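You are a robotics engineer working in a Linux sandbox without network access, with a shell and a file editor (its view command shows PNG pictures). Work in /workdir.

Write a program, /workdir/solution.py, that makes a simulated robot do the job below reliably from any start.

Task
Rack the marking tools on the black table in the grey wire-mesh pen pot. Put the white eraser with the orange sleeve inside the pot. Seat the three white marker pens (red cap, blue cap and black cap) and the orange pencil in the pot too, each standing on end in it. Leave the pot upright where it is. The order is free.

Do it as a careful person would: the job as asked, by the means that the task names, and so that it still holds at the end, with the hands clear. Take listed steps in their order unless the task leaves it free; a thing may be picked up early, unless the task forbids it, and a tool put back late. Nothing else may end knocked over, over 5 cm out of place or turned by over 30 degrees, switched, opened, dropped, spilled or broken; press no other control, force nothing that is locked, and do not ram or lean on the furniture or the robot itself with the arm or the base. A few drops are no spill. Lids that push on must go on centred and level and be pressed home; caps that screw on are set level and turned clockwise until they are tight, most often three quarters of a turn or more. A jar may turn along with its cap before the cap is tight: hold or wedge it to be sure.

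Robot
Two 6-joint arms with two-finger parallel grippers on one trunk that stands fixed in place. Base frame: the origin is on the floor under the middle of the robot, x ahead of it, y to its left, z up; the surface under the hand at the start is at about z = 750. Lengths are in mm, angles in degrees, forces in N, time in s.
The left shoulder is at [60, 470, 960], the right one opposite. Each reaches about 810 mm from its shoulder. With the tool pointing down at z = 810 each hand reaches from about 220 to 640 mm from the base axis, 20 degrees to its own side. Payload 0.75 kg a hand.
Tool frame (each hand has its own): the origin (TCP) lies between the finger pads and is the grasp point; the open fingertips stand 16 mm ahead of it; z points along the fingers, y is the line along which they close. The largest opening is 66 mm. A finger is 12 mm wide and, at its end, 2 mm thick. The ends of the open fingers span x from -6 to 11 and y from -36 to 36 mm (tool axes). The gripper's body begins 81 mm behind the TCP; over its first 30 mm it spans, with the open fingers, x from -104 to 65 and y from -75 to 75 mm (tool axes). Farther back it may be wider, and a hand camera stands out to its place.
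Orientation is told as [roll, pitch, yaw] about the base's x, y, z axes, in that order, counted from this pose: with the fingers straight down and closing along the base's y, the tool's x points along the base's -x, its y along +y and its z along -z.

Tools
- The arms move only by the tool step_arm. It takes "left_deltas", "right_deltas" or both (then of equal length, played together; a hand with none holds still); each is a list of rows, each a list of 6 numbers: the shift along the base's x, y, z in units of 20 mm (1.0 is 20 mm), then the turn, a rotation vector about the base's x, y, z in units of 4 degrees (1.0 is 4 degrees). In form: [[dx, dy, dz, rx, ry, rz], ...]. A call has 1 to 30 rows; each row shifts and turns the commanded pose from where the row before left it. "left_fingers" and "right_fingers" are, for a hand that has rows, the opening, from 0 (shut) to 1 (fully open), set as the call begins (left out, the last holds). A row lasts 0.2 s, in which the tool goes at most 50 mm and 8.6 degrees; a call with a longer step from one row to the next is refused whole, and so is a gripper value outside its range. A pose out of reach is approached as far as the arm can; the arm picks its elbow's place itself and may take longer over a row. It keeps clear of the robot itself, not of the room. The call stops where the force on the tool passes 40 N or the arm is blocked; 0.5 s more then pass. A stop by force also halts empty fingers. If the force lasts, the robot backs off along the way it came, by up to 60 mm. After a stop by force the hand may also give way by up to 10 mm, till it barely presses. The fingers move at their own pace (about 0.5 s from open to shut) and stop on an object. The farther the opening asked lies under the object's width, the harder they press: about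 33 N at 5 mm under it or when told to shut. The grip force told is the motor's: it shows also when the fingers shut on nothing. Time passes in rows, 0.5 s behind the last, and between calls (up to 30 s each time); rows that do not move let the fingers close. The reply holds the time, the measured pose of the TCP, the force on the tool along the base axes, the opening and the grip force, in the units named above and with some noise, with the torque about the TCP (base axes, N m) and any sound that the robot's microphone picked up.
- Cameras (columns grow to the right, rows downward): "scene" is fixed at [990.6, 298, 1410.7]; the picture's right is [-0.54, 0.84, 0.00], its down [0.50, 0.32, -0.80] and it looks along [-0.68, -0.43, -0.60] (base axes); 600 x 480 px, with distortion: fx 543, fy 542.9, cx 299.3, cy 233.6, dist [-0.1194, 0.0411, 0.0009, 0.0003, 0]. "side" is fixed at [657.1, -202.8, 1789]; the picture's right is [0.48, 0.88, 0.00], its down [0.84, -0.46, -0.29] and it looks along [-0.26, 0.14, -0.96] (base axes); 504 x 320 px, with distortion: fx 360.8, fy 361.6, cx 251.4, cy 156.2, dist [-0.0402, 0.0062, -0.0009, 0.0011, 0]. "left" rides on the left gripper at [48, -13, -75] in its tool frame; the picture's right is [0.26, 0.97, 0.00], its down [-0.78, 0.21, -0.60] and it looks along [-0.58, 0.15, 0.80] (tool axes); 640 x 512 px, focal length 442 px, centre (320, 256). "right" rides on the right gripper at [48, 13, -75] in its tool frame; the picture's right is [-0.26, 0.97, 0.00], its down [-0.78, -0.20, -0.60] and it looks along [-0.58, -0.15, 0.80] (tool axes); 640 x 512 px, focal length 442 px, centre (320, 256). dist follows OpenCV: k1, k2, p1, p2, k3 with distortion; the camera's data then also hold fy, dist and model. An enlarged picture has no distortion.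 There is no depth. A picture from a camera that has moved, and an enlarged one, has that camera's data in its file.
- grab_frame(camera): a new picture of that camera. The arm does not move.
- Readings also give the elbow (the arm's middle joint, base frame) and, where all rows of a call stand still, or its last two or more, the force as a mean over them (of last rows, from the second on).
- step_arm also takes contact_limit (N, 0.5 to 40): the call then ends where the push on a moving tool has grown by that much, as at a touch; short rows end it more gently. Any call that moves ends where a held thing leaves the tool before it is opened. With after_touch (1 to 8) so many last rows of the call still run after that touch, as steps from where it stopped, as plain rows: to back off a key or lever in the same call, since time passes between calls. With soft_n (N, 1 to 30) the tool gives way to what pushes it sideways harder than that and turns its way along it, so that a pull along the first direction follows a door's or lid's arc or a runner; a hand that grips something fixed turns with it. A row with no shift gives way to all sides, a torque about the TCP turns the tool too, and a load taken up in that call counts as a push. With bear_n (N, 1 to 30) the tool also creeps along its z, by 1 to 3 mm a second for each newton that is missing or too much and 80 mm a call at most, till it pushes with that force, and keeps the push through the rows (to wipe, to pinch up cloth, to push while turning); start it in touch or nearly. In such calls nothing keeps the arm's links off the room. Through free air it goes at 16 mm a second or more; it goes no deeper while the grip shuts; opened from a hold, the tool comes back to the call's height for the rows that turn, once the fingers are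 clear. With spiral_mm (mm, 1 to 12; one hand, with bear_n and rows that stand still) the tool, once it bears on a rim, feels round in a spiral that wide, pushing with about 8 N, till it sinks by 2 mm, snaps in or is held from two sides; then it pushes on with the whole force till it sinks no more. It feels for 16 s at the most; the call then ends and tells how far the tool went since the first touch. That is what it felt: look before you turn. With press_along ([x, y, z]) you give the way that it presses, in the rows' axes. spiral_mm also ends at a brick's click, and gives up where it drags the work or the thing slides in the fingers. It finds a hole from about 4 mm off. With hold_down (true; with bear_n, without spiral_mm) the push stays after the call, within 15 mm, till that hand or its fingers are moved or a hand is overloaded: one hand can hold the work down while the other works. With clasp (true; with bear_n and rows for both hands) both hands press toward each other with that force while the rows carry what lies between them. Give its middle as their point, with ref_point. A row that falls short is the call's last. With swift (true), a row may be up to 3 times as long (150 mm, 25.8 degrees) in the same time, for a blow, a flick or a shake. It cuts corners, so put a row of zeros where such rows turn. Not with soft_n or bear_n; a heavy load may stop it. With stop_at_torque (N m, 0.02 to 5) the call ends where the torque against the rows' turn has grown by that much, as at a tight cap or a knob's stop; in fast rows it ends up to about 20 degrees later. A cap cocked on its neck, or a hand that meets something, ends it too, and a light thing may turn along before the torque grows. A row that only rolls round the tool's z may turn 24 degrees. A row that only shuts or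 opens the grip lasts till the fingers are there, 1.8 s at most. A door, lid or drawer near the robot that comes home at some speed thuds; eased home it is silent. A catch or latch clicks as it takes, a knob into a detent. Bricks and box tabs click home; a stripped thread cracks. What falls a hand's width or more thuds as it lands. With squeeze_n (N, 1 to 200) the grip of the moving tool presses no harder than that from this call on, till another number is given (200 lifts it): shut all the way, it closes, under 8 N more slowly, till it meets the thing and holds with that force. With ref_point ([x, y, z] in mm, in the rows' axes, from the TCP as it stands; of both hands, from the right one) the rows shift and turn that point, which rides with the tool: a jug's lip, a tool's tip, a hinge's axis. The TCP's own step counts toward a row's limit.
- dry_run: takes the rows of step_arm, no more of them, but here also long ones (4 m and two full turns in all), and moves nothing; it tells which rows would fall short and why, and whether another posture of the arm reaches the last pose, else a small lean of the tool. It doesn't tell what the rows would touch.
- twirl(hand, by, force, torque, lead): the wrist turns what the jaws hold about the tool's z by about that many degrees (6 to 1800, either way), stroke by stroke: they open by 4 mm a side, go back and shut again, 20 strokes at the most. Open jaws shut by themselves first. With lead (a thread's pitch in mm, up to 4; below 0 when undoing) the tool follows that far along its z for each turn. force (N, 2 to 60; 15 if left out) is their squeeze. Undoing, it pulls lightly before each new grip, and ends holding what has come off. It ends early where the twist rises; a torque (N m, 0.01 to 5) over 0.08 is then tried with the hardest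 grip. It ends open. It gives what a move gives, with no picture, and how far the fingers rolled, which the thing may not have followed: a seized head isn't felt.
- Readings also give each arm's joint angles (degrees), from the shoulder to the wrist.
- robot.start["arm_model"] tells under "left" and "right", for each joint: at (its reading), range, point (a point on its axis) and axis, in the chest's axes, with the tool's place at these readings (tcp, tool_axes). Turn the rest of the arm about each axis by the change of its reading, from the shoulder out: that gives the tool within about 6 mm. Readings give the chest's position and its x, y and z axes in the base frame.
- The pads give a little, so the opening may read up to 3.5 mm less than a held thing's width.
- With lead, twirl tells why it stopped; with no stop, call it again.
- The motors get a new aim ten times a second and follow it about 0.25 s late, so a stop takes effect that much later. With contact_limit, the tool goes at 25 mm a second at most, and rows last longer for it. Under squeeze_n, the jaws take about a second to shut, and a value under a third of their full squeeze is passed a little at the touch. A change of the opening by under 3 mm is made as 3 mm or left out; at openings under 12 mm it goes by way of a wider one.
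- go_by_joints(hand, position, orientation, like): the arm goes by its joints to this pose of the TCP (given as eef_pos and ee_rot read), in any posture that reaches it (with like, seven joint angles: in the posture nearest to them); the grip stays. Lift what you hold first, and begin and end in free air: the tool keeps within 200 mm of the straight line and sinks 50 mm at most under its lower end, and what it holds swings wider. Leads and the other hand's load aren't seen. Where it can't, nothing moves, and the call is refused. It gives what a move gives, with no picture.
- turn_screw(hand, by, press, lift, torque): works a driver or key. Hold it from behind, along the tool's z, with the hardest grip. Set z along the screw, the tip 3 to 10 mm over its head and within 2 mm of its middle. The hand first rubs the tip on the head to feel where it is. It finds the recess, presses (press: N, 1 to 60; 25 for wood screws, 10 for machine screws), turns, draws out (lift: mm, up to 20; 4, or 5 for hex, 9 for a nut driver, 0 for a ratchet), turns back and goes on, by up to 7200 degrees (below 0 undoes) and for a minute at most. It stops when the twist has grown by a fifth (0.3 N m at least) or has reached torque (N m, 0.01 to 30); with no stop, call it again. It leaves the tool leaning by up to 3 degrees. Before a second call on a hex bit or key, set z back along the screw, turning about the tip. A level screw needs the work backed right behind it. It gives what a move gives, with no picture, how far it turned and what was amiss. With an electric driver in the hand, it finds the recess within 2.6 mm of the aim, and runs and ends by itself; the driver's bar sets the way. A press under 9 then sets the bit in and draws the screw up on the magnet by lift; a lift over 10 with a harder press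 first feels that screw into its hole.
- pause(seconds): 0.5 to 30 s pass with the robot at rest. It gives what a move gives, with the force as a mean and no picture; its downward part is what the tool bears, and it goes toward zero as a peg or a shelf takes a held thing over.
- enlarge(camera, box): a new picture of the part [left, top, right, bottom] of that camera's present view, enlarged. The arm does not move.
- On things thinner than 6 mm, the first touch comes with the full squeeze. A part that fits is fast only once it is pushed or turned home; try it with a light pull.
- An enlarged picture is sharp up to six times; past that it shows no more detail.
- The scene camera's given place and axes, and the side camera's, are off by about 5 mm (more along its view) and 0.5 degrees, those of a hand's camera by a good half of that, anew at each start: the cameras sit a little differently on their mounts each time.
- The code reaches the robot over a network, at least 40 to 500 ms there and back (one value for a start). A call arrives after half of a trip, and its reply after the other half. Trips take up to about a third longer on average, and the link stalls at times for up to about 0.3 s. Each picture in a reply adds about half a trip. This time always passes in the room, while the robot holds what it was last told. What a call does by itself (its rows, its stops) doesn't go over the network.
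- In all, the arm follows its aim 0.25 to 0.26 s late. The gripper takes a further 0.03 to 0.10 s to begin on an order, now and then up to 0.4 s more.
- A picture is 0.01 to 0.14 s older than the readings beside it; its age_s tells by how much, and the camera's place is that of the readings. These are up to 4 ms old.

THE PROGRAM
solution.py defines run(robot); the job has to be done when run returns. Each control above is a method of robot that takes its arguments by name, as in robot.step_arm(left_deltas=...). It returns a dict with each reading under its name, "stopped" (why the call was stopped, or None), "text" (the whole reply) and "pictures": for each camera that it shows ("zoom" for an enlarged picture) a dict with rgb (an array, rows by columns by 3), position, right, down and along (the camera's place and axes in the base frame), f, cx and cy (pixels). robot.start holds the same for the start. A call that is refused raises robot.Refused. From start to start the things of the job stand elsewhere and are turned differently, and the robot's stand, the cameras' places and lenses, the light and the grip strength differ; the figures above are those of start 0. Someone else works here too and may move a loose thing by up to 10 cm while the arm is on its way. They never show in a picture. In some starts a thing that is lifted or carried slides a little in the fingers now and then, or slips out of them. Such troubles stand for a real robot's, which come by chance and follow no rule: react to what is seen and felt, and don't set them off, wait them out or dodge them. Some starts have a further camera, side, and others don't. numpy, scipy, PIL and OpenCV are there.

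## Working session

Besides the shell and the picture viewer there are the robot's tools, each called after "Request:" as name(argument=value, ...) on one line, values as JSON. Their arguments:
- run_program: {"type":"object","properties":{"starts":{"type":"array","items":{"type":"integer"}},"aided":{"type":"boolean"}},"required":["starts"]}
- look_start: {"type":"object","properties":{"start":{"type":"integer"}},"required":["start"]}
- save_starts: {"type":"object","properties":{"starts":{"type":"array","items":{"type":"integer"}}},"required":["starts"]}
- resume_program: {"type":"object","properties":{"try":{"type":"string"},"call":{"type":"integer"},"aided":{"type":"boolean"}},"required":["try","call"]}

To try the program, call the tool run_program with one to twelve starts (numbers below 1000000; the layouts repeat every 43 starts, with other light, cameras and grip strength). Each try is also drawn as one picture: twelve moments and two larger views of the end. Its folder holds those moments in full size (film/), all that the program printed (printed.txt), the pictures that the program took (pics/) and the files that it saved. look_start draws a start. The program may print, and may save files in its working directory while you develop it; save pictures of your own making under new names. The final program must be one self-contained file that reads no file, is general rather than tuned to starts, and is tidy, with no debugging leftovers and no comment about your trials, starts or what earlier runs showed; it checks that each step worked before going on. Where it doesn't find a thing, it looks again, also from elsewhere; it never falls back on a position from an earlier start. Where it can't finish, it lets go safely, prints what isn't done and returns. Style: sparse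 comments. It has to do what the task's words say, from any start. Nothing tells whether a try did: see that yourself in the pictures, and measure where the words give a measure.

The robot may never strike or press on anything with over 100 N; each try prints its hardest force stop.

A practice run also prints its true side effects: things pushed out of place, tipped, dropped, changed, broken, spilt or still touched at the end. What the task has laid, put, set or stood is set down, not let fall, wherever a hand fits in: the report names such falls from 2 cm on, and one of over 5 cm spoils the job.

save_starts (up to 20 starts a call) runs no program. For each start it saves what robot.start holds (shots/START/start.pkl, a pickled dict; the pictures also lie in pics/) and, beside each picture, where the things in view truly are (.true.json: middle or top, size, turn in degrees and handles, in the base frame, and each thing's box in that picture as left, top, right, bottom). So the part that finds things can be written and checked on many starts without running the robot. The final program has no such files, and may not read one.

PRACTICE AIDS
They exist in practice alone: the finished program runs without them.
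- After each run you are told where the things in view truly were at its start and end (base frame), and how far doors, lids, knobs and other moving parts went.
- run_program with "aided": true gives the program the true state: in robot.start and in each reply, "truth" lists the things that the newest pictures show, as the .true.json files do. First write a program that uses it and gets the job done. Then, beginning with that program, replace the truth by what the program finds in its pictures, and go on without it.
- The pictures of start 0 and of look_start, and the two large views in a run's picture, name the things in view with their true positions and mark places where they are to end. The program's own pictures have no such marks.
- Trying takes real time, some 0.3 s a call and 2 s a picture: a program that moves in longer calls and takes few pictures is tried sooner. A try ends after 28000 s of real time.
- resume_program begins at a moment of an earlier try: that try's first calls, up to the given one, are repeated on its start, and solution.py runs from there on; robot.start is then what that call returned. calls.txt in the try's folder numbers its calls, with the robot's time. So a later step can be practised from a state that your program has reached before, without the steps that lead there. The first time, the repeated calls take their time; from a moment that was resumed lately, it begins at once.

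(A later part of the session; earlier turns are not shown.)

```bash
cd /workdir/dev && ls && cat build.sh && cat brief.sh && wc -l [a-k]_*.py && ls ../runs | tail -30
```

```text
a_geom.py
b_view.py
brief.sh
build.sh
c_model.py
cal.pkl
d_search.py
dv.py
e_kin.py
f_belief.py
g_arm.py
h_eyes.py
i_plan.py
j_job.py
kin.py
load.py
meas.py
meas2.py
mont.py
old
p1.py
p2.py
p3.py
p4.py
p5.py
probe_lib.py
sub.py
t1.py
t10.py
t11.py
t12.py
t13.py
t14.py
t15.py
t16.py
t17.py
t18.py
t19.py
t2.py
t20.py
t21.py
t22.py
t23.py
t24.py
t25.py
t26.py
t27.py
t28.py
t29.py
t3.py
t30.py
t31.py
t32.py
t33.py
t34.py
t35.py
t36.py
t37.py
t38.py
t39.py
t4.py
t40.py
t41.py
t42.py
t43.py
t44.py
t45.py
t46.py
t47.py
t48.py
t49.py
t5.py
t50.py
t51.py
t52.py
t53.py
t54.py
t55.py
t56.py
t57.py
t58.py
t6.py
t7.py
t8.py
t9.py
x1.py
x2.py
x3.py
x4.py
z_debug.py
#!/bin/bash
cd /workdir/dev; cat [a-k]_*.py > ../solution.py
if [ "$1" != final ]; then cat z_debug.py "$@" >> ../solution.py; fi
python3 -m py_compile ../solution.py && wc -l ../solution.py
#!/bin/bash
# brief.sh run : key events only
grep -vE '^\[[0-9]+\] (t=|go |travel|pursue)|^lay |^   TRUE|^(left|right|scene|side) ' /workdir/runs/$1/dbg.txt | cut -c1-${2:-150}
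   101 a_geom.py
    86 b_view.py
   264 c_model.py
   266 d_search.py
    82 e_kin.py
   135 f_belief.py
   143 g_arm.py
   360 h_eyes.py
   394 i_plan.py
   417 j_job.py
  2248 total
026_start379735
026_start402838
026_start566416
026_start711756
026_start938156
026_start987684
027_start121651
027_start153537
027_start250362
027_start266005
027_start342737
027_start3544
027_start500370
027_start525937
027_start694235
027_start838933
027_start863512
027_start986307
028_start182067
028_start201519
028_start30728
028_start522299
028_start525937
028_start532958
028_start831932
028_start853864
028_start877006
028_start877288
028_start893462
028_start986307
```

```bash
cd /workdir/dev && cat a_geom.py b_view.py c_model.py
```

```text
"""Racks the eraser, the three markers and the pencil in the pen pot.

Things are found by fitting their outlines to the pictures, and the same fits tell how the soft arms truly stand.
Each thing is taken by one end, turned upright and lowered along a free line to the pot's floor."""

import copy
import itertools
import math

import cv2
import numpy as np
from scipy.spatial.distance import cdist
from scipy.spatial.transform import Rotation

TABLE = 750.0
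UP = np.array([0.0, 0.0, 1.0])
DOWN = np.diag([-1.0, 1.0, -1.0])
HANDS = ("left", "right")
rad = math.radians
norm = np.linalg.norm


def vec(*values):
    return np.array(values, float)


def unit(v):
    return v / (norm(v, axis=-1, keepdims=True) + 1e-12)


def rot_y(a):
    c, s = math.cos(a), math.sin(a)
    return np.array([[c, 0, s], [0, 1, 0], [-s, 0, c]])


def rot_z(a):
    c, s = math.cos(a), math.sin(a)
    return np.array([[c, -s, 0], [s, c, 0], [0, 0, 1]])


def rot_of(v):
    return cv2.Rodrigues(np.asarray(v, float))[0]


def turn_of(R):
    v = vec(R[2, 1] - R[1, 2], R[0, 2] - R[2, 0], R[1, 0] - R[0, 1]) / 2
    s, c = math.sqrt(v @ v), (R[0, 0] + R[1, 1] + R[2, 2] - 1) / 2
    return v * math.atan2(s, c) / max(s, 1e-15) if c > -0.9 else Rotation.from_matrix(R).as_rotvec()


def turn_between(a, b):
    axis = np.cross(a, b)
    return unit(axis) * math.atan2(norm(axis), a @ b)


def heading(v):
    return math.atan2(v[1], v[0])


def bearing(a):
    return vec(math.cos(a), math.sin(a), 0)


def grid(reach, step):
    t = np.arange(-round(reach / step), round(reach / step) + 1) * step
    return np.stack(np.meshgrid(t, t), -1).reshape(-1, 2)


def spread(*values):
    """The covariance of a pose from its standard deviations in mm and degrees."""
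    return np.diag(np.maximum(np.r_[values[:3], np.radians(values[3:])], 1e-4) ** 2)


class Pose:
    def __init__(self, p=(0, 0, 0), R=None):
        self.p = np.array(p, float)
        self.R = np.eye(3) if R is None else R

    def __matmul__(self, other):
        return Pose(self.p + self.R @ other.p, self.R @ other.R)

    def __call__(self, points):
        return np.asarray(points, float) @ self.R.T + self.p

    def inv(self):
        return Pose(-self.R.T @ self.p, self.R.T)

    def moved(self, shift, turn=None):
        return Pose(self.p + shift, self.R if turn is None else rot_of(turn) @ self.R)

    def minus(self, other):
        return np.r_[self.p - other.p, turn_of(self.R @ other.R.T)]

    def toward(self, other, share):
        d = other.minus(self) * share
        return self.moved(d[:3], d[3:])


def differs(a, b, shift, degrees):
    d = a.minus(b)
    return norm(d[:3]) > shift or norm(d[3:]) > rad(degrees)


# ---------------------------------------------------------------- pictures

WHITE, GREY, RED, BLUE, ORANGE, DARK = range(6)
BRIGHT = 95


def layers_of(rgb):
    r, g, b = cv2.split(rgb)
    grey = (r + g + b) / 3
    return np.stack([np.minimum(np.minimum(r, g), b), grey, r - np.maximum(g, b), b - r,
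                     np.minimum(r, 1.3 * g) - b, -np.maximum(np.maximum(r, g), b)])


def sample(image, uv):
    flat = uv.reshape(-1, uv.shape[-2], 2).astype(np.float32) if uv.ndim > 2 else uv[None].astype(np.float32)
    out = cv2.remap(image, flat, None, cv2.INTER_LINEAR, borderMode=cv2.BORDER_REPLICATE)
    return out.reshape(uv.shape[:-1] + image.shape[2:])


def behind(eye, points, balls):
    centres, rays = balls[:, :3] - eye, points - eye
    along = unit(rays) @ centres.T
    inside = balls[:, 3] ** 2 - (centres ** 2).sum(1) + along ** 2
    return ((inside > 0) & (along > 0) & (along < norm(rays, axis=1)[:, None] - 2)).any(1)


class View:
    def __init__(self, picture, camera):
        self.camera = camera
        self.rgb = np.asarray(picture["rgb"])[..., :3].astype(np.float32)
        axes = np.c_[picture["right"], picture["down"], picture["along"]]
        self.told = self.pose = Pose(picture["position"], Rotation.from_matrix(axes).as_matrix())
        self.f = vec(picture["f"], picture.get("fy", picture["f"]))
        self.c = vec(picture["cx"], picture["cy"])
        self.dist = picture.get("dist")
        self.size = vec(self.rgb.shape[1], self.rgb.shape[0])
        self.clear = np.ones(self.rgb.shape[:2], np.float32)
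        self.clear[[0, 1, -2, -1]] = 0
        self.clear[:, [0, 1, -2, -1]] = 0
        self.blockers = {}
        self.cache = {}

    def pixels(self, points):
        d = (np.asarray(points) - self.pose.p) @ self.pose.R
        xy = np.clip(d[..., :2] / np.maximum(d[..., 2:], 1.0), -4, 4)
        if self.dist is not None:
            k1, k2, p1, p2, k3 = self.dist
            x, y = xy[..., 0], xy[..., 1]
            r = np.minimum(x * x + y * y, 1.2)
            g = 1 + r * (k1 + r * (k2 + r * k3))
            xy = np.stack([x * g + 2 * p1 * x * y + p2 * (r + 2 * x * x),
                           y * g + p1 * (r + 2 * y * y) + 2 * p2 * x * y], -1)
        return xy * self.f + self.c

    def scale(self, points):
        """Pixels to the millimetre."""
        return self.f[0] / np.maximum((points - self.pose.p) @ self.pose.R[:, 2], 20.0)

    def shows(self, uv):
        return sample(self.clear, uv) > 0.9

    def blocked(self, points, name):
        """Which points lie behind the balls that stand for other things."""
        balls = [b for owner, b in self.blockers.items() if owner != name]
        return behind(self.pose.p, points, np.vstack(balls)) if balls else np.zeros(len(points), bool)

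    def layers(self, blur):
        if blur not in self.cache:
            self.cache[blur] = layers_of(cv2.GaussianBlur(self.rgb, (0, 0), blur))
        return self.cache[blur]

    def hide(self, points, margin=3):
        uv = np.clip(self.pixels(points), -3000, 3000)
        hull = cv2.convexHull(uv.round().astype(np.int32))
        cv2.fillConvexPoly(self.clear, hull, 0)
        cv2.polylines(self.clear, [hull], True, 0, 2 * margin + 1)

    def without(self, things):
        """The same view with these things, each a set of balls, blanked out."""
        view = copy.copy(self)
        view.clear = self.clear.copy()
        for balls in things:
            view.hide(np.vstack([balls[:, :3] + (balls[:, 3:] + 3) * way for way in np.r_[np.eye(3), -np.eye(3)]]), 2)
        return view


# ---------------------------------------------------------------- shapes
# An outline is a table of rows: point, tangent, outward direction, layer, weight, ridge width.

def outline_rows(points, tangent, outward, layer, weight=1.0, ridge=0.0):
    rows = np.empty((len(points), 12))
    rows[:, :3], rows[:, 3:6], rows[:, 6:9] = points, tangent, outward
    rows[:, 9:] = layer, weight, ridge
    return rows


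class Rod:
    """Round about its x axis. Sides are (from, to, radii, layer), rings (place, radius, way, layer, is an end)."""

    def __init__(self, length, radius, sides, rings):
        self.length, self.radius, self.sides, self.rings = length, radius, sides, rings
        self.rest, self.half = radius, vec(length / 2, radius, radius)
        x = np.linspace(-1, 1, int(length / max(radius, 5)) + 1) * (length / 2 - 0.7 * radius)
        self.balls = np.c_[x, 0 * x, 0 * x, 0 * x + radius]

    def outline(self, eye):
        x = vec(1, 0, 0)
        away = max(math.hypot(eye[1], eye[2]), self.radius + 1)
        front = unit(vec(0, eye[1], eye[2]))
        side = np.cross(x, front)
        out = []
        for s0, s1, r0, r1, layer in self.sides:
            t = np.linspace(0, 1, max(2, int((s1 - s0) / 4)))[:, None]
            s, r = s0 + (s1 - s0) * t, r0 + (r1 - r0) * t
            for sign in (-1, 1):
                n = sign * side * np.sqrt(1 - (r / away) ** 2) + front * r / away
                tangent = x + n * (r1 - r0) / (s1 - s0)
                out.append(outline_rows(s * x + r * n, tangent, n, layer, 0.4 if layer == DARK else 1))
        for s, r, way, layer, end in self.rings:
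            faces_eye = end and (eye[0] - s) * way > 0
            limit = 0.75 * math.acos(r / away * (-1 if faces_eye else 1))
            a = np.linspace(-limit, limit, 7 if r > 5 else 3)[:, None]
            n = (-front if faces_eye else front) * np.cos(a) + side * np.sin(a)
            out.append(outline_rows(s * x + r * n, np.cross(x, n), way * x, layer, 0.4 if layer == DARK else 1))
        return np.vstack(out)


def marker(colour):
    sides = [(-57, 16, 8.55, 8.55, WHITE), (24, 61, 8.9, 8.9, colour), (-66, -61, 8.55, 8.55, colour)]
    rings = [(-59.5, 8.55, -1, WHITE, False), (18.5, 8.55, 1, WHITE, False),
             (-67.5, 8.4, -1, colour, True), (67.3, 7.2, 1, colour, True)]
    if colour != DARK:
        rings.append((21.2, 8.9, -1, colour, False))
    return Rod(135, 9, sides, rings)


def pencil():
    sides = [(-45, 44, 3.75, 3.75, ORANGE), (49, 57, 2.9, 1.5, GREY), (-62.5, -59.5, 3.2, 3.2, GREY)]
    rings = [(-47.5, 3.7, -1, ORANGE, False), (-64, 2.4, -1, GREY, True), (60, 0.9, 1, GREY, False)]
    return Rod(128, 3.6, sides, rings)


class Eraser:
    length, radius, rest, half = 62, 11, 6, vec(31, 11, 6)
    balls = np.array([(x, y, 0, 6.5) for x in np.linspace(-26, 26, 9) for y in (-5.5, 0, 5.5)])

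    # Boxes: from, to, half width, half height, layer, and the ends that belong to them.
    parts = ((-30.3, 7.3, 11.2, 6.1, ORANGE, ()),
             (7.3, 30.8, 10.6, 5.6, WHITE, (1,)),
             (-30.8, -30.3, 10.6, 5.6, WHITE, (-1,)))

    def __init__(self):
        self.edges = []
        for x0, x1, hy, hz, layer, capped in self.parts:
            mid, half, axes = vec((x0 + x1) / 2, 0, 0), vec((x1 - x0) / 2, hy, hz), np.eye(3)
            for k, a, b in itertools.product(np.flatnonzero(half > 2), (-1, 1), (-1, 1)):
                faces = axes[(k + 1) % 3] * a, axes[(k + 2) % 3] * b
                t = np.linspace(-1, 1, int(half[k] / 1.7))[:, None] * (half[k] - 2)
                points = mid + sum(faces) * half + t * axes[k]
                shown = [n[0] in capped if n[0] else half[0] > 2 for n in faces]
                rows = [outline_rows(points, axes[k], n, layer) for n in faces[::-1]]
                self.edges.append((points[0], faces, shown, rows))

    def outline(self, eye):
        out = []
        for point, faces, shown, rows in self.edges:
            seen = [show and (eye - point) @ n > 0 for n, show in zip(faces, shown)]
            if seen[0] != seen[1]:
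                out.append(rows[int(seen[1])])
        return np.vstack(out or rows)


class Pot:
    radius, inner, height, floor, rest = 41, 37.5, 98, 4, 0
    balls = np.array([(*(39.3 * bearing(rad(a))[:2]), z, 2) for a in range(0, 360, 20) for z in (0, 97)])

    def outline(self, eye):
        a = np.linspace(0, 2 * math.pi, 60, endpoint=False)
        n = np.c_[np.cos(a), np.sin(a), 0 * a]
        tangent = np.cross(UP, n)
        return np.vstack([outline_rows(39.3 * n + 97.6 * UP, tangent, n, GREY, 1, 3.0),
                          outline_rows(40.7 * n + 10.8 * UP, tangent, n, GREY, 0.7)])


CAPS = {"red marker": RED, "blue marker": BLUE, "black marker": DARK}
SHAPES = {"pot": Pot(), "eraser": Eraser(), "pencil": pencil(), **{name: marker(cap) for name, cap in CAPS.items()}}
TOOLS = [name for name in SHAPES if name != "pot"]
POT = SHAPES["pot"]
NO_BALL = vec(0, 0, 0, 1)


def placed(balls, pose):
    return np.c_[pose(balls[:, :3]), balls[:, 3]]


def depths(balls, others):
    """How deep each of these balls lies in any of the others."""
    return (balls[:, 3:] + others[:, 3] - cdist(balls[:, :3], others[:, :3])).max(1)


def lying(name, x, y, yaw):
    return Pose((x, y, TABLE + SHAPES[name].rest), rot_z(yaw))


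def resting(name, pose):
    """The nearest pose in which a thing rests on the table."""
    if name != "eraser" and on_end(pose):
        return pose.moved(UP * (TABLE - ends(name, pose)[0][2]))
    if name != "eraser":
        return lying(name, *pose.p[:2], heading(pose.R[:, 0]))
    k = np.argmax(np.abs(pose.R[2]))
    R = rot_of(turn_between(pose.R[:, k] * np.sign(pose.R[2, k]), UP)) @ pose.R
    return Pose((*pose.p[:2], TABLE + Eraser.half[k]), R)


def on_end(pose):
    return abs(pose.R[2, 0]) > 0.7


def ends(name, pose):
    """The lower and the upper end of a thing."""
    half = pose.R[:, 0] * math.copysign(SHAPES[name].length / 2, pose.R[2, 0])
    return pose.p - half, pose.p + half


class Trace:
    """An outline as it falls in a picture."""

    def __init__(self, view, name, pose):
        rows = SHAPES[name].outline(pose.inv()(view.pose.p))
        self.view, self.points = view, rows[:, :3]
        self.layer, self.full = rows[:, 9].astype(int), rows[:, 10].sum()
        world = pose(np.stack([rows[:, :3], rows[:, :3] + 0.2 * rows[:, 3:6], rows[:, :3] + 0.2 * rows[:, 6:9]]))
        uv, ahead, out = view.pixels(world)
        normal = unit((ahead - uv)[:, ::-1] * (1, -1))
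        self.uv, self.normal = uv, normal * np.sign(((out - uv) * normal).sum(1) + 1e-12)[:, None]
        scale = view.scale(world[0])
        self.ridge = rows[:, 11] * scale
        self.weight = rows[:, 10] * (scale < view.f[0] / 21) * ~view.blocked(world[0], name)

    def contrast(self, uv, reach, blur):
        """How much the places uv (points x tries x 2) look like this outline."""
        stack = self.view.layers(blur)
        out = np.zeros(uv.shape[:2], np.float32)
        for layer in np.unique(self.layer):
            k = self.layer == layer
            ridge = self.ridge[k].max() > 0
            step = (self.normal[k] * (np.maximum(0.5 * self.ridge[k] + 0.8 * reach, 1.5)[:, None]
                                      if ridge else reach))[:, None]
            inner, outer = sample(stack[layer], uv[k] - step), sample(stack[layer], uv[k] + step)
            level = sample(stack[GREY], uv[k])
            if ridge:
                out[k] = (level - 0.35 * (inner + outer) - 0.3 * np.maximum(inner, outer)) / (0.2 * level + 10)
            else:
                out[k] = (inner - outer) / (0.25 * level + (8 if layer == DARK else 14))
        return out

    def votes(self, reach=1.5, blur=0.8):
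        """For each point, how far the picture confirms it and how much it counts."""
        inner, outer = (sample(self.view.layers(blur)[WHITE], self.uv + way * reach * self.normal) for way in (-1, 1))
        white_on_white = (self.layer == WHITE) & (outer > BRIGHT) & (inner > 0.45 * outer) & (inner < 1.3 * outer)
        votes = np.tanh(self.contrast(self.uv[:, None], reach, blur))[:, 0]
        return votes, self.view.shows(self.uv) * self.weight * ~white_on_white

    def in_sight(self):
        return (self.view.shows(self.uv) * self.weight).sum() / self.full

    def match(self, reach=1.5, blur=0.8):
        """How well the visible outline is confirmed, its weakest colour counting extra."""
        votes, seen = self.votes(reach, blur)
        parts = [self.layer == layer for layer in np.unique(self.layer) if layer not in (DARK, GREY)]
        parts = [votes[k] @ seen[k] / seen[k].sum() for k in parts if seen[k].sum() > 5]
        whole = votes @ seen / max(seen.sum(), 0.3 * self.full)
        told = seen.sum() / max(self.in_sight() * self.full, 1)
        return (0.6 * whole + 0.4 * min(parts + [whole])) * (0.65 + 0.35 * told)

    def edges(self, span):
        """Nearest fitting edges within span pixels: model points, picture places, normals, weights."""
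        t = np.arange(-span, span + 0.1, 0.5)
        uv = self.uv[:, None] + t[None, :, None] * self.normal[:, None]
        raw = self.contrast(uv, 1.5, 0.8)
        seen = self.view.shows(uv)
        best = np.argmax(np.minimum(raw, 1 + 0.1 * raw) * seen * np.exp(-0.5 * (t / span) ** 2), 1)
        rows = np.arange(len(raw))
        for _ in range(3):
            best = np.clip(best, 1, len(t) - 2)
            best = best + np.argmax(np.stack([raw[rows, best + i] for i in (-1, 0, 1)]), 0) - 1
        ok = (best > 0) & (best < len(t) - 1)
        best = np.clip(best, 1, len(t) - 2)
        a, b, c = (raw[rows, best + i] for i in (-1, 0, 1))
        offset = t[best] + 0.5 * np.clip(0.5 * (a - c) / np.minimum(a - 2 * b + c, -1e-6), -1, 1)
        weight = self.weight * np.clip(b, 0, 1) * ok * seen[rows, best] * (b > 0.15)
        k = weight > 0
        return self.points[k], (self.uv + offset[:, None] * self.normal)[k], self.normal[k], weight[k]


def fit(sights, place, cov, spans, seen_at=None):
    """Fits outlines to edges. A sight is (view, name); place(d) gives their poses for a change d of covariance cov.

    Returns the change, its new covariance and how far it strains the old one."""
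    n = len(cov)
    root = np.linalg.cholesky(cov + 1e-13 * np.eye(n))
    z, H = np.zeros(n), np.eye(n)
    for span in spans:
        poses = place(root @ z)
        found = [Trace(view, name, pose).edges(span) for (view, name), pose in zip(sights, seen_at or poses)]
        twists = np.array([[b.minus(a) for a, b in zip(poses, place(root @ (z + 0.01 * e)))] for e in np.eye(n)]) / 0.01
        for soft in (99, 99, 20, 5, 2) if seen_at else (span / 2, span / 4, span / 8):
            H, g = np.eye(n), z.copy()
            for k, pose in enumerate(place(root @ z)):
                (points, uv, normal, weight), view = found[k], sights[k][0]
                if len(points) < 4:
                    continue
                X = pose(points)
                miss = ((view.pixels(X + np.r_[np.zeros((1, 3)), 0.05 * np.eye(3)][:, None]) - uv) * normal).sum(2)
                slope = (miss[1:] - miss[0]).T / 0.05
                J = np.c_[slope, np.cross(X - pose.p, slope)] @ twists[:, k].T
                noise = np.hypot(0.6, 0.2 * view.scale(X))
                w = weight / (6 * noise ** 2) / (1 + (miss[0] / np.maximum(soft, noise)) ** 2)
                H += J.T @ (J * w[:, None])
                g += J.T @ (w * miss[0])
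            z = z - np.linalg.solve(H, g)
        seen_at = None
    return root @ z, root @ np.linalg.inv(H) @ root.T, z @ z


def refine(views, name, pose, cov, slack=4.0):
    """The pose near this one that fits the views best; slack is how far off it may be, in mm."""
    span = float(np.clip(slack * max(view.scale(pose.p) for view in views), 3, 14))
    d = fit([(view, name) for view in views], lambda d: [pose.moved(d[:3], d[3:])] * len(views),
            cov, (span, span / 2 + 1, 2.5))[0]
    return pose.moved(d[:3], d[3:])


# Cross sections of a finger: tool z, least and greatest x, inner and outer face from the gap's side.
FINGER = np.array([(16, -3, 8, 0, 2), (-30, -20, 18.5, 4.6, 24), (-38, -23, 20.5, 5.4, 26),
                   (-42, -25, 27, 5.8, 27), (-50, -26, 31, 6.6, 27.5), (-56, -22, 29, 7.2, 27.5)])


def finger_corners(section, side, opening):
    z, x0, x1, y0, y1 = section
    return [(x, side * (opening / 2 + y), z) for x in (x0, x1) for y in (y0, y1)]


def hide_fingers(view, tool, opening):
    for side in (-1, 1):
        for a, b in zip(FINGER, FINGER[1:]):
            view.hide(tool(finger_corners(a, side, opening) + finger_corners(b, side, opening)), 5)
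```

```bash
cd /workdir/dev && cat d_search.py e_kin.py f_belief.py
```

```text
# ---------------------------------------------------------------- searching the table

AREA_MIDDLE, AREA_HALF = vec(480, 0), vec(350, 680)
HANDY_MIDDLE, HANDY_HALF = vec(465, 0), vec(255, 440)
CELL = 2.0


def plan_view(view, centre, half, z):
    """The picture laid on the level z, in a box about centre."""
    x, y = (c + np.arange(-int(h / CELL), int(h / CELL) + 1) * CELL for c, h in zip(centre, half))
    points = np.stack(np.broadcast_arrays(x[None], y[:, None], z), -1)
    uv = view.pixels(points)
    zoom = view.scale(np.r_[centre, z]) * CELL
    rgb = cv2.GaussianBlur(view.rgb, (0, 0), min(0.4 * zoom, 2)) if zoom > 1.5 else view.rgb
    seen = view.shows(uv) & ((points - view.pose.p) @ view.pose.R[:, 2] > 30)
    return sample(rgb, uv), seen, points[..., :2]


def pot_places(view, centre, half, count):
    total = 0
    for z, share in ((97.6, 1.0), (10.8, 0.6)):
        rgb, seen, points = plan_view(view, centre, half + 50, TABLE + z)
        level = np.log(rgb.mean(2) + 12)
        thin = cv2.morphologyEx(level, cv2.MORPH_TOPHAT, np.ones((7, 7), np.uint8))
        r = np.hypot(*grid(50, CELL).T).reshape(51, 51)
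        ring, beside = np.exp(-((r - 39.3) / 1.8) ** 2), np.exp(-((r - 47) / 2.5) ** 2)
        kernel = (ring / ring.sum() - beside / beside.sum()).astype(np.float32)
        total = total + share * cv2.filter2D(np.minimum(thin, 0.45) * seen, -1, kernel)
    total, points, out = total[25:-25, 25:-25], points[25:-25, 25:-25], []
    for _ in range(count):
        at = points[np.unravel_index(np.argmax(total), total.shape)]
        out.append(lying("pot", *at, 0))
        total[norm(points - at, axis=-1) < 14] = -9
    return out


class Turned:
    """Plan views turned so that things at one angle lie along their rows."""

    def __init__(self, maps, degrees):
        h, w = maps[0].shape
        c, s = abs(math.cos(rad(degrees))), abs(math.sin(rad(degrees)))
        size = (int(w * c + h * s), int(w * s + h * c))
        self.warp = cv2.getRotationMatrix2D((w / 2, h / 2), degrees, 1)
        self.warp[:, 2] += (size[0] - w) / 2, (size[1] - h) / 2
        self.maps = [cv2.warpAffine(m, self.warp, size, borderMode=cv2.BORDER_REPLICATE) for m in maps]
        self.size, self.means, self.way = (w, h), {}, 1

    def box(self, layer, x, length, width, y=0):
        key = layer, int(length / CELL) | 1, int(width / CELL) | 1
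        if key not in self.means:
            self.means[key] = cv2.blur(self.maps[layer], key[1:])
        return np.roll(self.means[key], (-round(y / CELL), -round(self.way * x / CELL)), (0, 1))

    def stripe(self, layer, x, length, width, beside, full):
        out = np.maximum(self.box(layer, x, length, width, beside), self.box(layer, x, length, width, -beside))
        return np.minimum((self.box(layer, x, length, width) - out) / full, 1)

    def likeness(self, name):
        box, stripe = self.box, self.stripe
        if name == "pencil":
            parts = [stripe(ORANGE, x, 22, 2, 10, 0.6) for x in (-37, -12, 12, 37)]
            beyond = np.maximum(box(ORANGE, 70, 12, 2), box(ORANGE, -62, 12, 2))
            score = 0.5 * np.min(parts, 0) + 0.5 * np.mean(parts, 0) - 0.2 * beyond
        else:
            barrel = np.sort([stripe(WHITE, x, 24, 6, 18, 0.7) for x in (-45, -20, 4)], 0)
            steps = [box(WHITE, on, 14, 6) - box(WHITE, off, 14, 6) for on, off in ((8, 30), (-49, -69))]
            score = 0.3 * barrel[0] + 0.18 * barrel[1] + 0.12 * barrel[2] + 0.4 * np.minimum(np.min(steps, 0), 1)
            cap = stripe(CAPS[name], 44, 38, 6, 18, 1.0 if name == "black marker" else 0.5)
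            on_paper = np.min([box(WHITE, x, 24, 6) for x in (-45, -20, 4)], 0) - math.log(BRIGHT)
            score = np.maximum(score, 0.7 * np.minimum(cap, 4 * on_paper))
            if name == "black marker":
                tints = [stripe(layer, x, 34, 6, 18, 0.4) for layer in (RED, BLUE) for x in (44, -85)]
                score -= 0.5 * np.maximum(np.max(tints, 0), 0)
            else:
                score = np.minimum(0.5 * (score + cap), 2 * cap)
        return cv2.warpAffine(score, self.warp, self.size, flags=cv2.WARP_INVERSE_MAP | cv2.INTER_LINEAR)


def lying_places(view, names, centre, half, count):
    rgb, seen, points = plan_view(view, centre, half + 90, TABLE + 7)
    if not seen.any():
        return {name: [] for name in names}
    stack = layers_of(rgb)
    level = stack[GREY] + 25
    maps = [np.log(stack[WHITE] + 15), np.log(level), *(stack[[RED, BLUE, ORANGE]] / level), -np.log(level)]
    maps = [np.where(seen, m, np.median(m[seen])).astype(np.float32) for m in maps]
    best = {name: (np.full(seen.shape, -9, np.float32), np.zeros(seen.shape)) for name in names}
    for degrees in range(0, 180, 5):
        turned = Turned(maps, degrees)
        for turned.way in (1, -1):
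            for name, (top, yaw) in best.items():
                score = turned.likeness(name)
                yaw[score > top] = rad(degrees) + (turned.way < 0) * math.pi
                np.maximum(top, score, out=top)
    out = {name: [] for name in names}
    for name, (top, yaw) in best.items():
        top, yaw, at = (a[45:-45, 45:-45] for a in (top, yaw, points))
        for _ in range(count):
            k = np.unravel_index(np.argmax(top), top.shape)
            if top[k] > 0.15:
                out[name].append(lying(name, *at[k], yaw[k]))
            offset = np.abs((at - at[k]) @ rot_z(yaw[k])[:2, :2])
            top[(offset[..., 0] < 0.5 * SHAPES[name].length) & (offset[..., 1] < 14)] = -9
    return out


def eraser_places(view, centre, half, count):
    """For each patch of orange, the best few ways in which the eraser may rest there."""
    rgb, seen, points = plan_view(view, centre, half, TABLE + 10)
    stack = layers_of(rgb)
    orange = (stack[ORANGE] / (stack[GREY] + 25) * seen).clip(0, 0.6)
    ground = cv2.morphologyEx(orange, cv2.MORPH_OPEN, np.ones((23, 23)))
    patch = cv2.blur(cv2.erode(orange, np.ones((3, 3))), (7, 7)) - ground
    postures = (np.eye(3), rot_of((math.pi / 2, 0, 0)), rot_y(math.pi / 2), rot_y(-math.pi / 2))
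    shifts, out = ((0, 0, 0), (4, 0, 0), (-4, 0, 0), (0, 4, 0), (0, -4, 0)), []
    for _ in range(count):
        k = np.unravel_index(np.argmax(patch), patch.shape)
        near = norm(points - points[k], axis=-1) < 36
        if patch[k] > 0.08:
            middle = np.average(points[near], 0, np.minimum(orange[near], 0.9 * patch[k]) ** 4)
            ray = vec(*middle, TABLE + 10) - view.pose.p
            out.append([])
            for posture in postures:
                guesses = [resting("eraser", Pose(R=rot_z(yaw) @ posture)) for yaw in np.radians(np.arange(0, 360, 12))]
                sleeves = [guess(vec(-11.5, 0, 0)) for guess in guesses]
                guesses = [guess.moved(view.pose.p + ray * (sleeve[2] - view.pose.p[2]) / ray[2] - sleeve + shift)
                           for guess, sleeve in zip(guesses, sleeves) for shift in shifts]
                out[-1] += sorted(guesses, key=lambda guess: -agreement([view], "eraser", guess, 2.5))[:2]
        patch[near] = -9
    return out


def twin(name, pose):
    """The pose end for end that is easily mistaken for this one."""
    return pose @ Pose(({"black marker": -41.0, "pencil": -1.5, "eraser": -23.0}[name], 0, 0), rot_z(math.pi))


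def strip(view, pose, x0, x1, ys, name=None):
    """Colours along lines beside a thing's axis; with its name, only where nothing is in front."""
    side = unit(np.cross(pose.R[:, 0], pose.p - view.pose.p))
    points = pose.p + np.linspace(x0, x1, 12)[None, :, None] * pose.R[:, 0] + ys[:, None, None] * side
    uv = view.pixels(points)
    seen = view.shows(uv).all(0) & (not name or ~view.blocked(points.mean(0), name))
    return sample(view.rgb, uv)[:, seen] if seen.sum() > 5 else None


def right_way_round(view, name, pose):
    """Positive as far as the view speaks for this pose rather than its twin."""
    marks = []
    for option in (pose, twin(name, pose)):
        if name == "pencil":
            ends = [strip(view, option, *x, np.linspace(-1.5, 1.5, 3), name) for x in ((46, 55), (-56, -49))]
            if any(end is None for end in ends):
                return 0.0
            warmth = [(end[..., 0] - end[..., 2]).mean() / (end.mean() + 25) for end in ends]
            marks.append(4 * (warmth[0] - warmth[1]))
        else:
            cap = strip(view, option, 30, 60, np.arange(-13, 13.1, 1), name)
            if cap is None:
                return 0.0
            level = np.log(cap.mean(2) + 8)
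            level -= level.mean(0)
            profile = level.mean(1, keepdims=True)
            marks.append(math.log((profile.std() + 0.02) / ((level - profile).std() + 0.03)))
    return (marks[0] - marks[1]) * (1 - (unit(pose.p - view.pose.p) @ pose.R[:, 0]) ** 2)


def settle(view, name, pose, doubt=0.0):
    """Fits a thing that rests on the table; doubt is how far off the camera's height may be."""
    tilt = doubt / 2.5
    pose = refine([view], name, pose, spread(6, 6, doubt, tilt, tilt, 0 if name == "pot" else 6))
    return Trace(view, name, pose).match(), pose


def slide(view, name, pose, doubt=0.0):
    """Like settle, but first moves a lying thing along its length, about which its long edges tell nothing."""
    best = settle(view, name, pose, doubt)
    if name == "pot" or on_end(pose):
        return best
    options = [best[1] @ Pose((x, 0, 0)) for x in range(-22, 23, 2) if abs(x) > 2]
    other = settle(view, name, max(options, key=lambda option: agreement([view], name, option, 1.2)), doubt)
    return other if other[0] > best[0] + 0.04 else best


def search(view, names, centre=None, reach=0, doubt=0.0, count=3):
    """For each name, the places on the table where it may be, as (match, pose), best first."""
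    centre, half = (AREA_MIDDLE, AREA_HALF) if centre is None else (centre[:2], vec(reach, reach))
    pens = [name for name in names if name not in ("pot", "eraser")]
    places = lying_places(view, pens, centre, half, count) if pens else {}
    for name in pens:
        if name == "pencil":
            variants = [Pose((x, 0, 0)) for x in (-8, 0, 8)]
        else:
            variants = [Pose(), Pose((88, 0, 0), rot_z(math.pi))]
        places[name] = [[pose @ variant for variant in variants] for pose in places[name]]
    if "pot" in names:
        places["pot"] = [[pose] for pose in pot_places(view, centre, half, count)]
    if "eraser" in names:
        places["eraser"] = eraser_places(view, centre, half + 30, count + 1)
    out = {}
    for name, groups in places.items():
        out[name] = []
        for group in groups:
            fits = [settle(view, name, pose, doubt) for pose in group]
            pose = max(fits, key=lambda entry: entry[0] + 0.07 * (entry[1].R[2, 2] > 0.7))[1]
            match, pose = slide(view, name, pose, doubt)
            if name in ("pencil", "black marker") and right_way_round(view, name, pose) < 0:
                match, pose = settle(view, name, twin(name, pose), doubt)
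            remote = (np.abs(pose.p[:2] - HANDY_MIDDLE) - HANDY_HALF).max()
            out[name].append((match - np.clip(remote / 150, 0, 0.2), pose))
        out[name].sort(key=lambda entry: -entry[0])
    return out


def agreement(views, name, pose, tolerance=0.0):
    """The match over several views, each counting as far as it has the thing in sight."""
    total, weight = 0.0, 0.0
    for view in views:
        trace, reach = Trace(view, name, pose), float(np.clip(tolerance * view.scale(pose.p), 1.5, 7))
        share = min(trace.in_sight(), 0.6)
        total += share * trace.match(reach, 0.8 if reach < 2.5 else 1.6 if reach < 5 else 3.0)
        weight += share
    return total / max(weight, 0.3)


def support(views, name, pose):
    """Grows with the match and with the length of outline that the views confirm."""
    return 2 * agreement(views, name, pose) + sum(np.dot(*Trace(view, name, pose).votes()) for view in views) / 10


def pursue(views, name, guesses, cov, allowed=lambda pose: True):
    """Tries guessed poses on the views and fits the best few; the first guess is favoured."""
    scores = np.array([agreement(views, name, pose, 2.2) for pose in guesses])
    tips = np.array([pose(np.diag(SHAPES[name].half)[:2]).ravel() for pose in guesses])
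    best, k = (-1.0, guesses[0]), 0
    for attempt in range(min(7, len(guesses))):
        pose = refine(views, name, guesses[k], cov)
        score = agreement(views, name, pose)
        if score > best[0] + (0.06 if best[0] > 0 and attempt else 0) and allowed(pose):
            best = (score, pose)
        scores[norm(tips - tips[k], axis=1) < 5] = -9
        k = np.argmax(scores)
    return best


def clutter_of(view, things):
    """Plan maps of where the table is bare, and of where something bright lies that is none of these things."""
    rgb, seen, points = plan_view(view, AREA_MIDDLE, AREA_HALF, TABLE + 4)
    level = np.log(cv2.GaussianBlur(rgb, (0, 0), 1.0).mean(2) + 15)
    usual = np.median(level[seen & (np.abs(points - (430, 0)) < (150, 400)).all(2)])
    ground = np.minimum(cv2.morphologyEx(level, cv2.MORPH_OPEN, np.ones((31, 31), np.uint8)), usual + 0.35)
    bright = (level - ground > 0.6) & plan_view(view.without(things), AREA_MIDDLE, AREA_HALF, TABLE + 4)[1]
    return seen & ~bright, cv2.morphologyEx(bright.astype(np.uint8), cv2.MORPH_OPEN, np.ones((3, 3))) > 0


class Margin:
    """How far points lie inside the marked part of a plan map."""

    def __init__(self, marked):
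        self.depth = CELL * np.minimum(cv2.distanceTransform(marked.astype(np.uint8), cv2.DIST_L2, 3), 99)

    def __call__(self, points):
        return sample(self.depth, (points[..., :2] - AREA_MIDDLE + AREA_HALF) / CELL)


# ---------------------------------------------------------------- arm geometry

UPPER, FORE, HAND, BEND = 305.9, 300.0, 199.7, rad(11.25)
SIDE = {"left": 1, "right": -1}
SHOULDER = {hand: vec(60, 470 * side, 960) for hand, side in SIDE.items()}
LEAST = np.radians([-170, -98, 39, -168, 16, -168])
MOST = np.radians([170, 68.5, 165, 168, 121, 168])
EASY = np.radians([10, 10, 20, 25, 20, 25])


def chain(hand, q):
    """Elbow, wrist and tool pose."""
    waist = rot_z(q[0])
    elbow = SHOULDER[hand] + UPPER * (waist @ rot_y(q[1] + BEND)[:, 2])
    fore = waist @ rot_y(q[1] + q[2])
    wrist = elbow + FORE * fore[:, 2]
    R = fore @ rot_z(q[3]) @ rot_y(q[4]) @ rot_z(q[5])
    return elbow, wrist, Pose(wrist + HAND * R[:, 2], R)


def solve(hand, tool):
    x, y, z = tool.p - HAND * tool.R[:, 2] - SHOULDER[hand]
    d = math.sqrt(x * x + y * y + z * z)
    if not 60 < d < UPPER + FORE:
        return None
    waist, line = math.atan2(y, x), math.atan2(math.hypot(x, y), z)
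    above = math.acos((UPPER ** 2 + d * d - FORE ** 2) / (2 * UPPER * d))
    below = math.acos((FORE ** 2 + d * d - UPPER ** 2) / (2 * FORE * d))
    M = (rot_z(waist) @ rot_y(line + below)).T @ tool.R
    return vec(waist, line - above - BEND, above + below + BEND, math.atan2(M[1, 2], M[0, 2]),
               math.atan2(math.hypot(M[0, 2], M[1, 2]), M[2, 2]), math.atan2(M[2, 1], -M[2, 0]))


def awkwardness(q):
    """Grows near the joints' limits, a stretched elbow and a straight wrist."""
    room = -1 if q is None else np.minimum(q - LEAST, MOST - q)
    return math.inf if np.min(room) < 0 else float((np.maximum(1 - room / EASY, 0) ** 2).sum())


def loads(q):
    """The levers by which gravity bends each joint."""
    sp, cp = math.sin(q[1] + q[2]), math.cos(q[1] + q[2])
    s4, c4, s5, c5 = math.sin(q[3]), math.cos(q[3]), math.sin(q[4]), math.cos(q[4])
    shoulder = 0.95 * math.sin(q[1] + BEND) + 0.7 * sp + 0.4 * (cp * c4 * s5 + sp * c5)
    return vec(0, shoulder, sp, -sp * s4 * s5, cp * s5 + c4 * sp * c5, 0)


def pointing(azimuth, tilt):
    return rot_z(azimuth) @ rot_y(-tilt) @ DOWN


def finger_points(opening):
    z = vec(16, 11, 6, 1, -4, -9, -14, -20, -26, -33, -42, -50, -58)
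    x0, x1, y0, y1 = (np.interp(-z, -FINGER[:, 0], FINGER[:, k]) for k in range(1, 5))
    return np.vstack([np.c_[x, side * (opening / 2 + y), z, 0 * z]
                      for side in (-1, 1) for x in (x0, (x0 + x1) / 2, x1) for y in (y0, y1)])


def finger_balls(opening):
    return np.array([(2, side * (opening / 2 + y), z, r) for side in (-1, 1)
                     for y, z, r in ((2, 10, 7), (6, -4, 12), (13, -24, 19), (17, -48, 27))])


def body_balls(hand):
    rail = [(0, y, -88, 23) for y in np.linspace(-60, 60, 7)]
    return np.array(rail + [(50, -13 * SIDE[hand], -79, 15), (-52, 0, -112, 30), (-80, 0, -112, 32),
                            (0, 0, -125, 40), (0, 0, -160, 42), (0, 0, -200, 50)])


def link_balls(hand, q):
    elbow, wrist, _ = chain(hand, q)
    t = np.linspace(0, 0.86, 7)[:, None]
    return np.c_[elbow + t * (wrist - elbow), np.full(len(t), 40)]


def arm_balls(hand, q, tool, opening):
    """The whole arm, as it stands in the cameras' way."""
    upper = SHOULDER[hand] + np.linspace(0, UPPER, 9)[:, None] * (rot_z(q[0]) @ rot_y(q[1])[:, 2])
    gripper = placed(np.vstack([finger_balls(opening), body_balls(hand)]), tool)
    return np.vstack([np.c_[upper, np.linspace(35, 65, 9)], link_balls(hand, q), gripper])


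# ---------------------------------------------------------------- what is known

# Joint offsets, base shift, give of the joints under load, and the camera's seat on the hand.
ARM_DOUBT = np.r_[np.radians([0.7, 0.6, 0.6, 2.4, 2.4, 2.4]), 7, 7, 4, np.radians([0, 0.3, 0.3, 0.2, 0.2, 0]),
                  2.2, 2.2, 3.5, np.radians([0.25] * 3)]
ARM_FLEX = np.radians([0, 0, 0, 0.2, 0.15, 0])
ARM_SLACK = spread(0.8, 0.8, 1.0, 0.2, 0.2, 0.15)
CAMERA_DOUBT = spread(8, 8, 8, 0.7, 0.7, 0.7)


def on_table(name, reach, turn):
    return spread(reach, reach, 0.2, 0.1, 0.1, 0 if name == "pot" else turn)


class Belief:
    """One Gaussian over the errors of arms and cameras and over the poses of the things."""

    def __init__(self):
        sizes = {hand: len(ARM_DOUBT) for hand in HANDS}
        sizes.update(dict.fromkeys([hand + " slack" for hand in HANDS] + ["scene", "side"] + list(SHAPES), 6))
        ends = np.cumsum(list(sizes.values()))
        self.slot = {key: np.arange(end - size, end) for (key, size), end in zip(sizes.items(), ends)}
        self.x, self.P = np.zeros(ends[-1]), np.zeros((ends[-1],) * 2)
        self.base, self.holder, self.q, self.mount = {}, {}, {}, {}
        self.forget_arms()
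        for camera in ("scene", "side"):
            self.reset(camera, CAMERA_DOUBT)

    def forget_arms(self):
        for hand in HANDS:
            self.reset(hand, np.diag(ARM_DOUBT ** 2))
            self.reset(hand + " slack", ARM_SLACK)

    def reset(self, key, cov):
        k = self.slot[key]
        self.x[k], self.P[k], self.P[:, k] = 0, 0, 0
        self.P[np.ix_(k, k)] = cov

    def loosen(self, key, cov):
        self.P[np.ix_(self.slot[key], self.slot[key])] += cov

    def arm_at(self, hand, reading):
        q = solve(hand, reading)
        if q is None:
            return
        keep = math.exp(-norm(q - self.q.get(hand, q)) / rad(40))
        k = self.slot[hand + " slack"]
        self.x[k] *= keep
        self.P[k] *= keep
        self.P[:, k] *= keep
        self.loosen(hand + " slack", (1 - keep ** 2) * ARM_SLACK)
        self.q[hand] = q

    def put(self, name, pose, cov, hand=None):
        """Starts a thing afresh: in the room, or in the tool frame of a hand."""
        self.base[name], self.holder[name] = pose, hand
        self.reset(name, cov)

    def drop(self, name):
        self.base.pop(name, None)
        self.holder.pop(name, None)

    def bend(self, hand, q, x):
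        k = x[self.slot[hand]]
        return k[:6] + (ARM_FLEX + k[9:15]) * loads(q)

    def tool(self, hand, x=None, q=None):
        """Where the tool truly is at these joint readings."""
        x, q = self.x if x is None else x, self.q[hand] if q is None else q
        slack = x[self.slot[hand + " slack"]]
        return chain(hand, q + self.bend(hand, q, x))[2].moved(x[self.slot[hand][6:9]] + slack[:3], slack[3:])

    def joints(self, hand, tool):
        """The joint readings at which the tool is truly there."""
        slack = self.x[self.slot[hand + " slack"]]
        q = solve(hand, tool.moved(-self.x[self.slot[hand][6:9]] - slack[:3], -slack[3:]))
        return None if q is None else q - self.bend(hand, q, self.x)

    def camera(self, view, x=None):
        x = self.x if x is None else x
        error = x[self.slot[view.camera][-6:]]
        if view.camera not in HANDS:
            return view.told.moved(error[:3], error[3:])
        return self.tool(view.camera, x) @ self.mount[view.camera] @ Pose(error[:3], rot_of(error[3:]))

    def own_pose(self, name, x=None):
        d = (self.x if x is None else x)[self.slot[name]]
        return self.base[name].moved(d[:3], d[3:])

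    def pose(self, name, x=None):
        hand = self.holder[name]
        return self.tool(hand, x) @ self.own_pose(name, x) if hand else self.own_pose(name, x)

    def balls(self, skip=()):
        return {name: placed(SHAPES[name].balls, self.pose(name)) for name in self.base
                if name != "pot" and name not in skip}

    def apparent(self, view, names):
        """The slots that bear on these things in this view, and their poses in it as those change."""
        carriers = {view.camera} | {self.holder[name] for name in names if self.holder[name]}
        keys = sorted(carriers) + [hand + " slack" for hand in HANDS if hand in carriers] + list(names)
        k = np.concatenate([self.slot[key] for key in keys])
        k = k[np.diag(self.P)[k] > 0]

        def place(d):
            x = self.x.copy()
            x[k] += d
            back = view.pose @ self.camera(view, x).inv()
            return [back @ self.pose(name, x) for name in names]

        return k, place

    def doubt(self, view, name):
        """The covariance of a thing's pose as this view would show it."""
        k, place = self.apparent(view, [name])
        here = place(np.zeros(len(k)))[0]
        J = np.array([place(1e-4 * e)[0].minus(here) for e in np.eye(len(k))]).T / 1e-4
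        return J @ self.P[np.ix_(k, k)] @ J.T

    def learn(self, view, found, limit=40):
        """Takes in the things found in a view, unless that strains what is known beyond the limit."""
        k, place = self.apparent(view, list(found))
        before = self.P[np.ix_(k, k)]
        d, after, strain = fit([(view, name) for name in found], place, before, (3, 4, 2.5), list(found.values()))
        if strain > limit:
            return False
        scale = np.sqrt(np.diag(before))
        gain = np.linalg.solve(before / np.outer(scale, scale), self.P[k] / scale[:, None]).T / scale
        self.x += gain @ d
        self.P -= gain @ (before - after) @ gain.T
        self.P = (self.P + self.P.T) / 2
        view.pose = self.camera(view)
        return True
```

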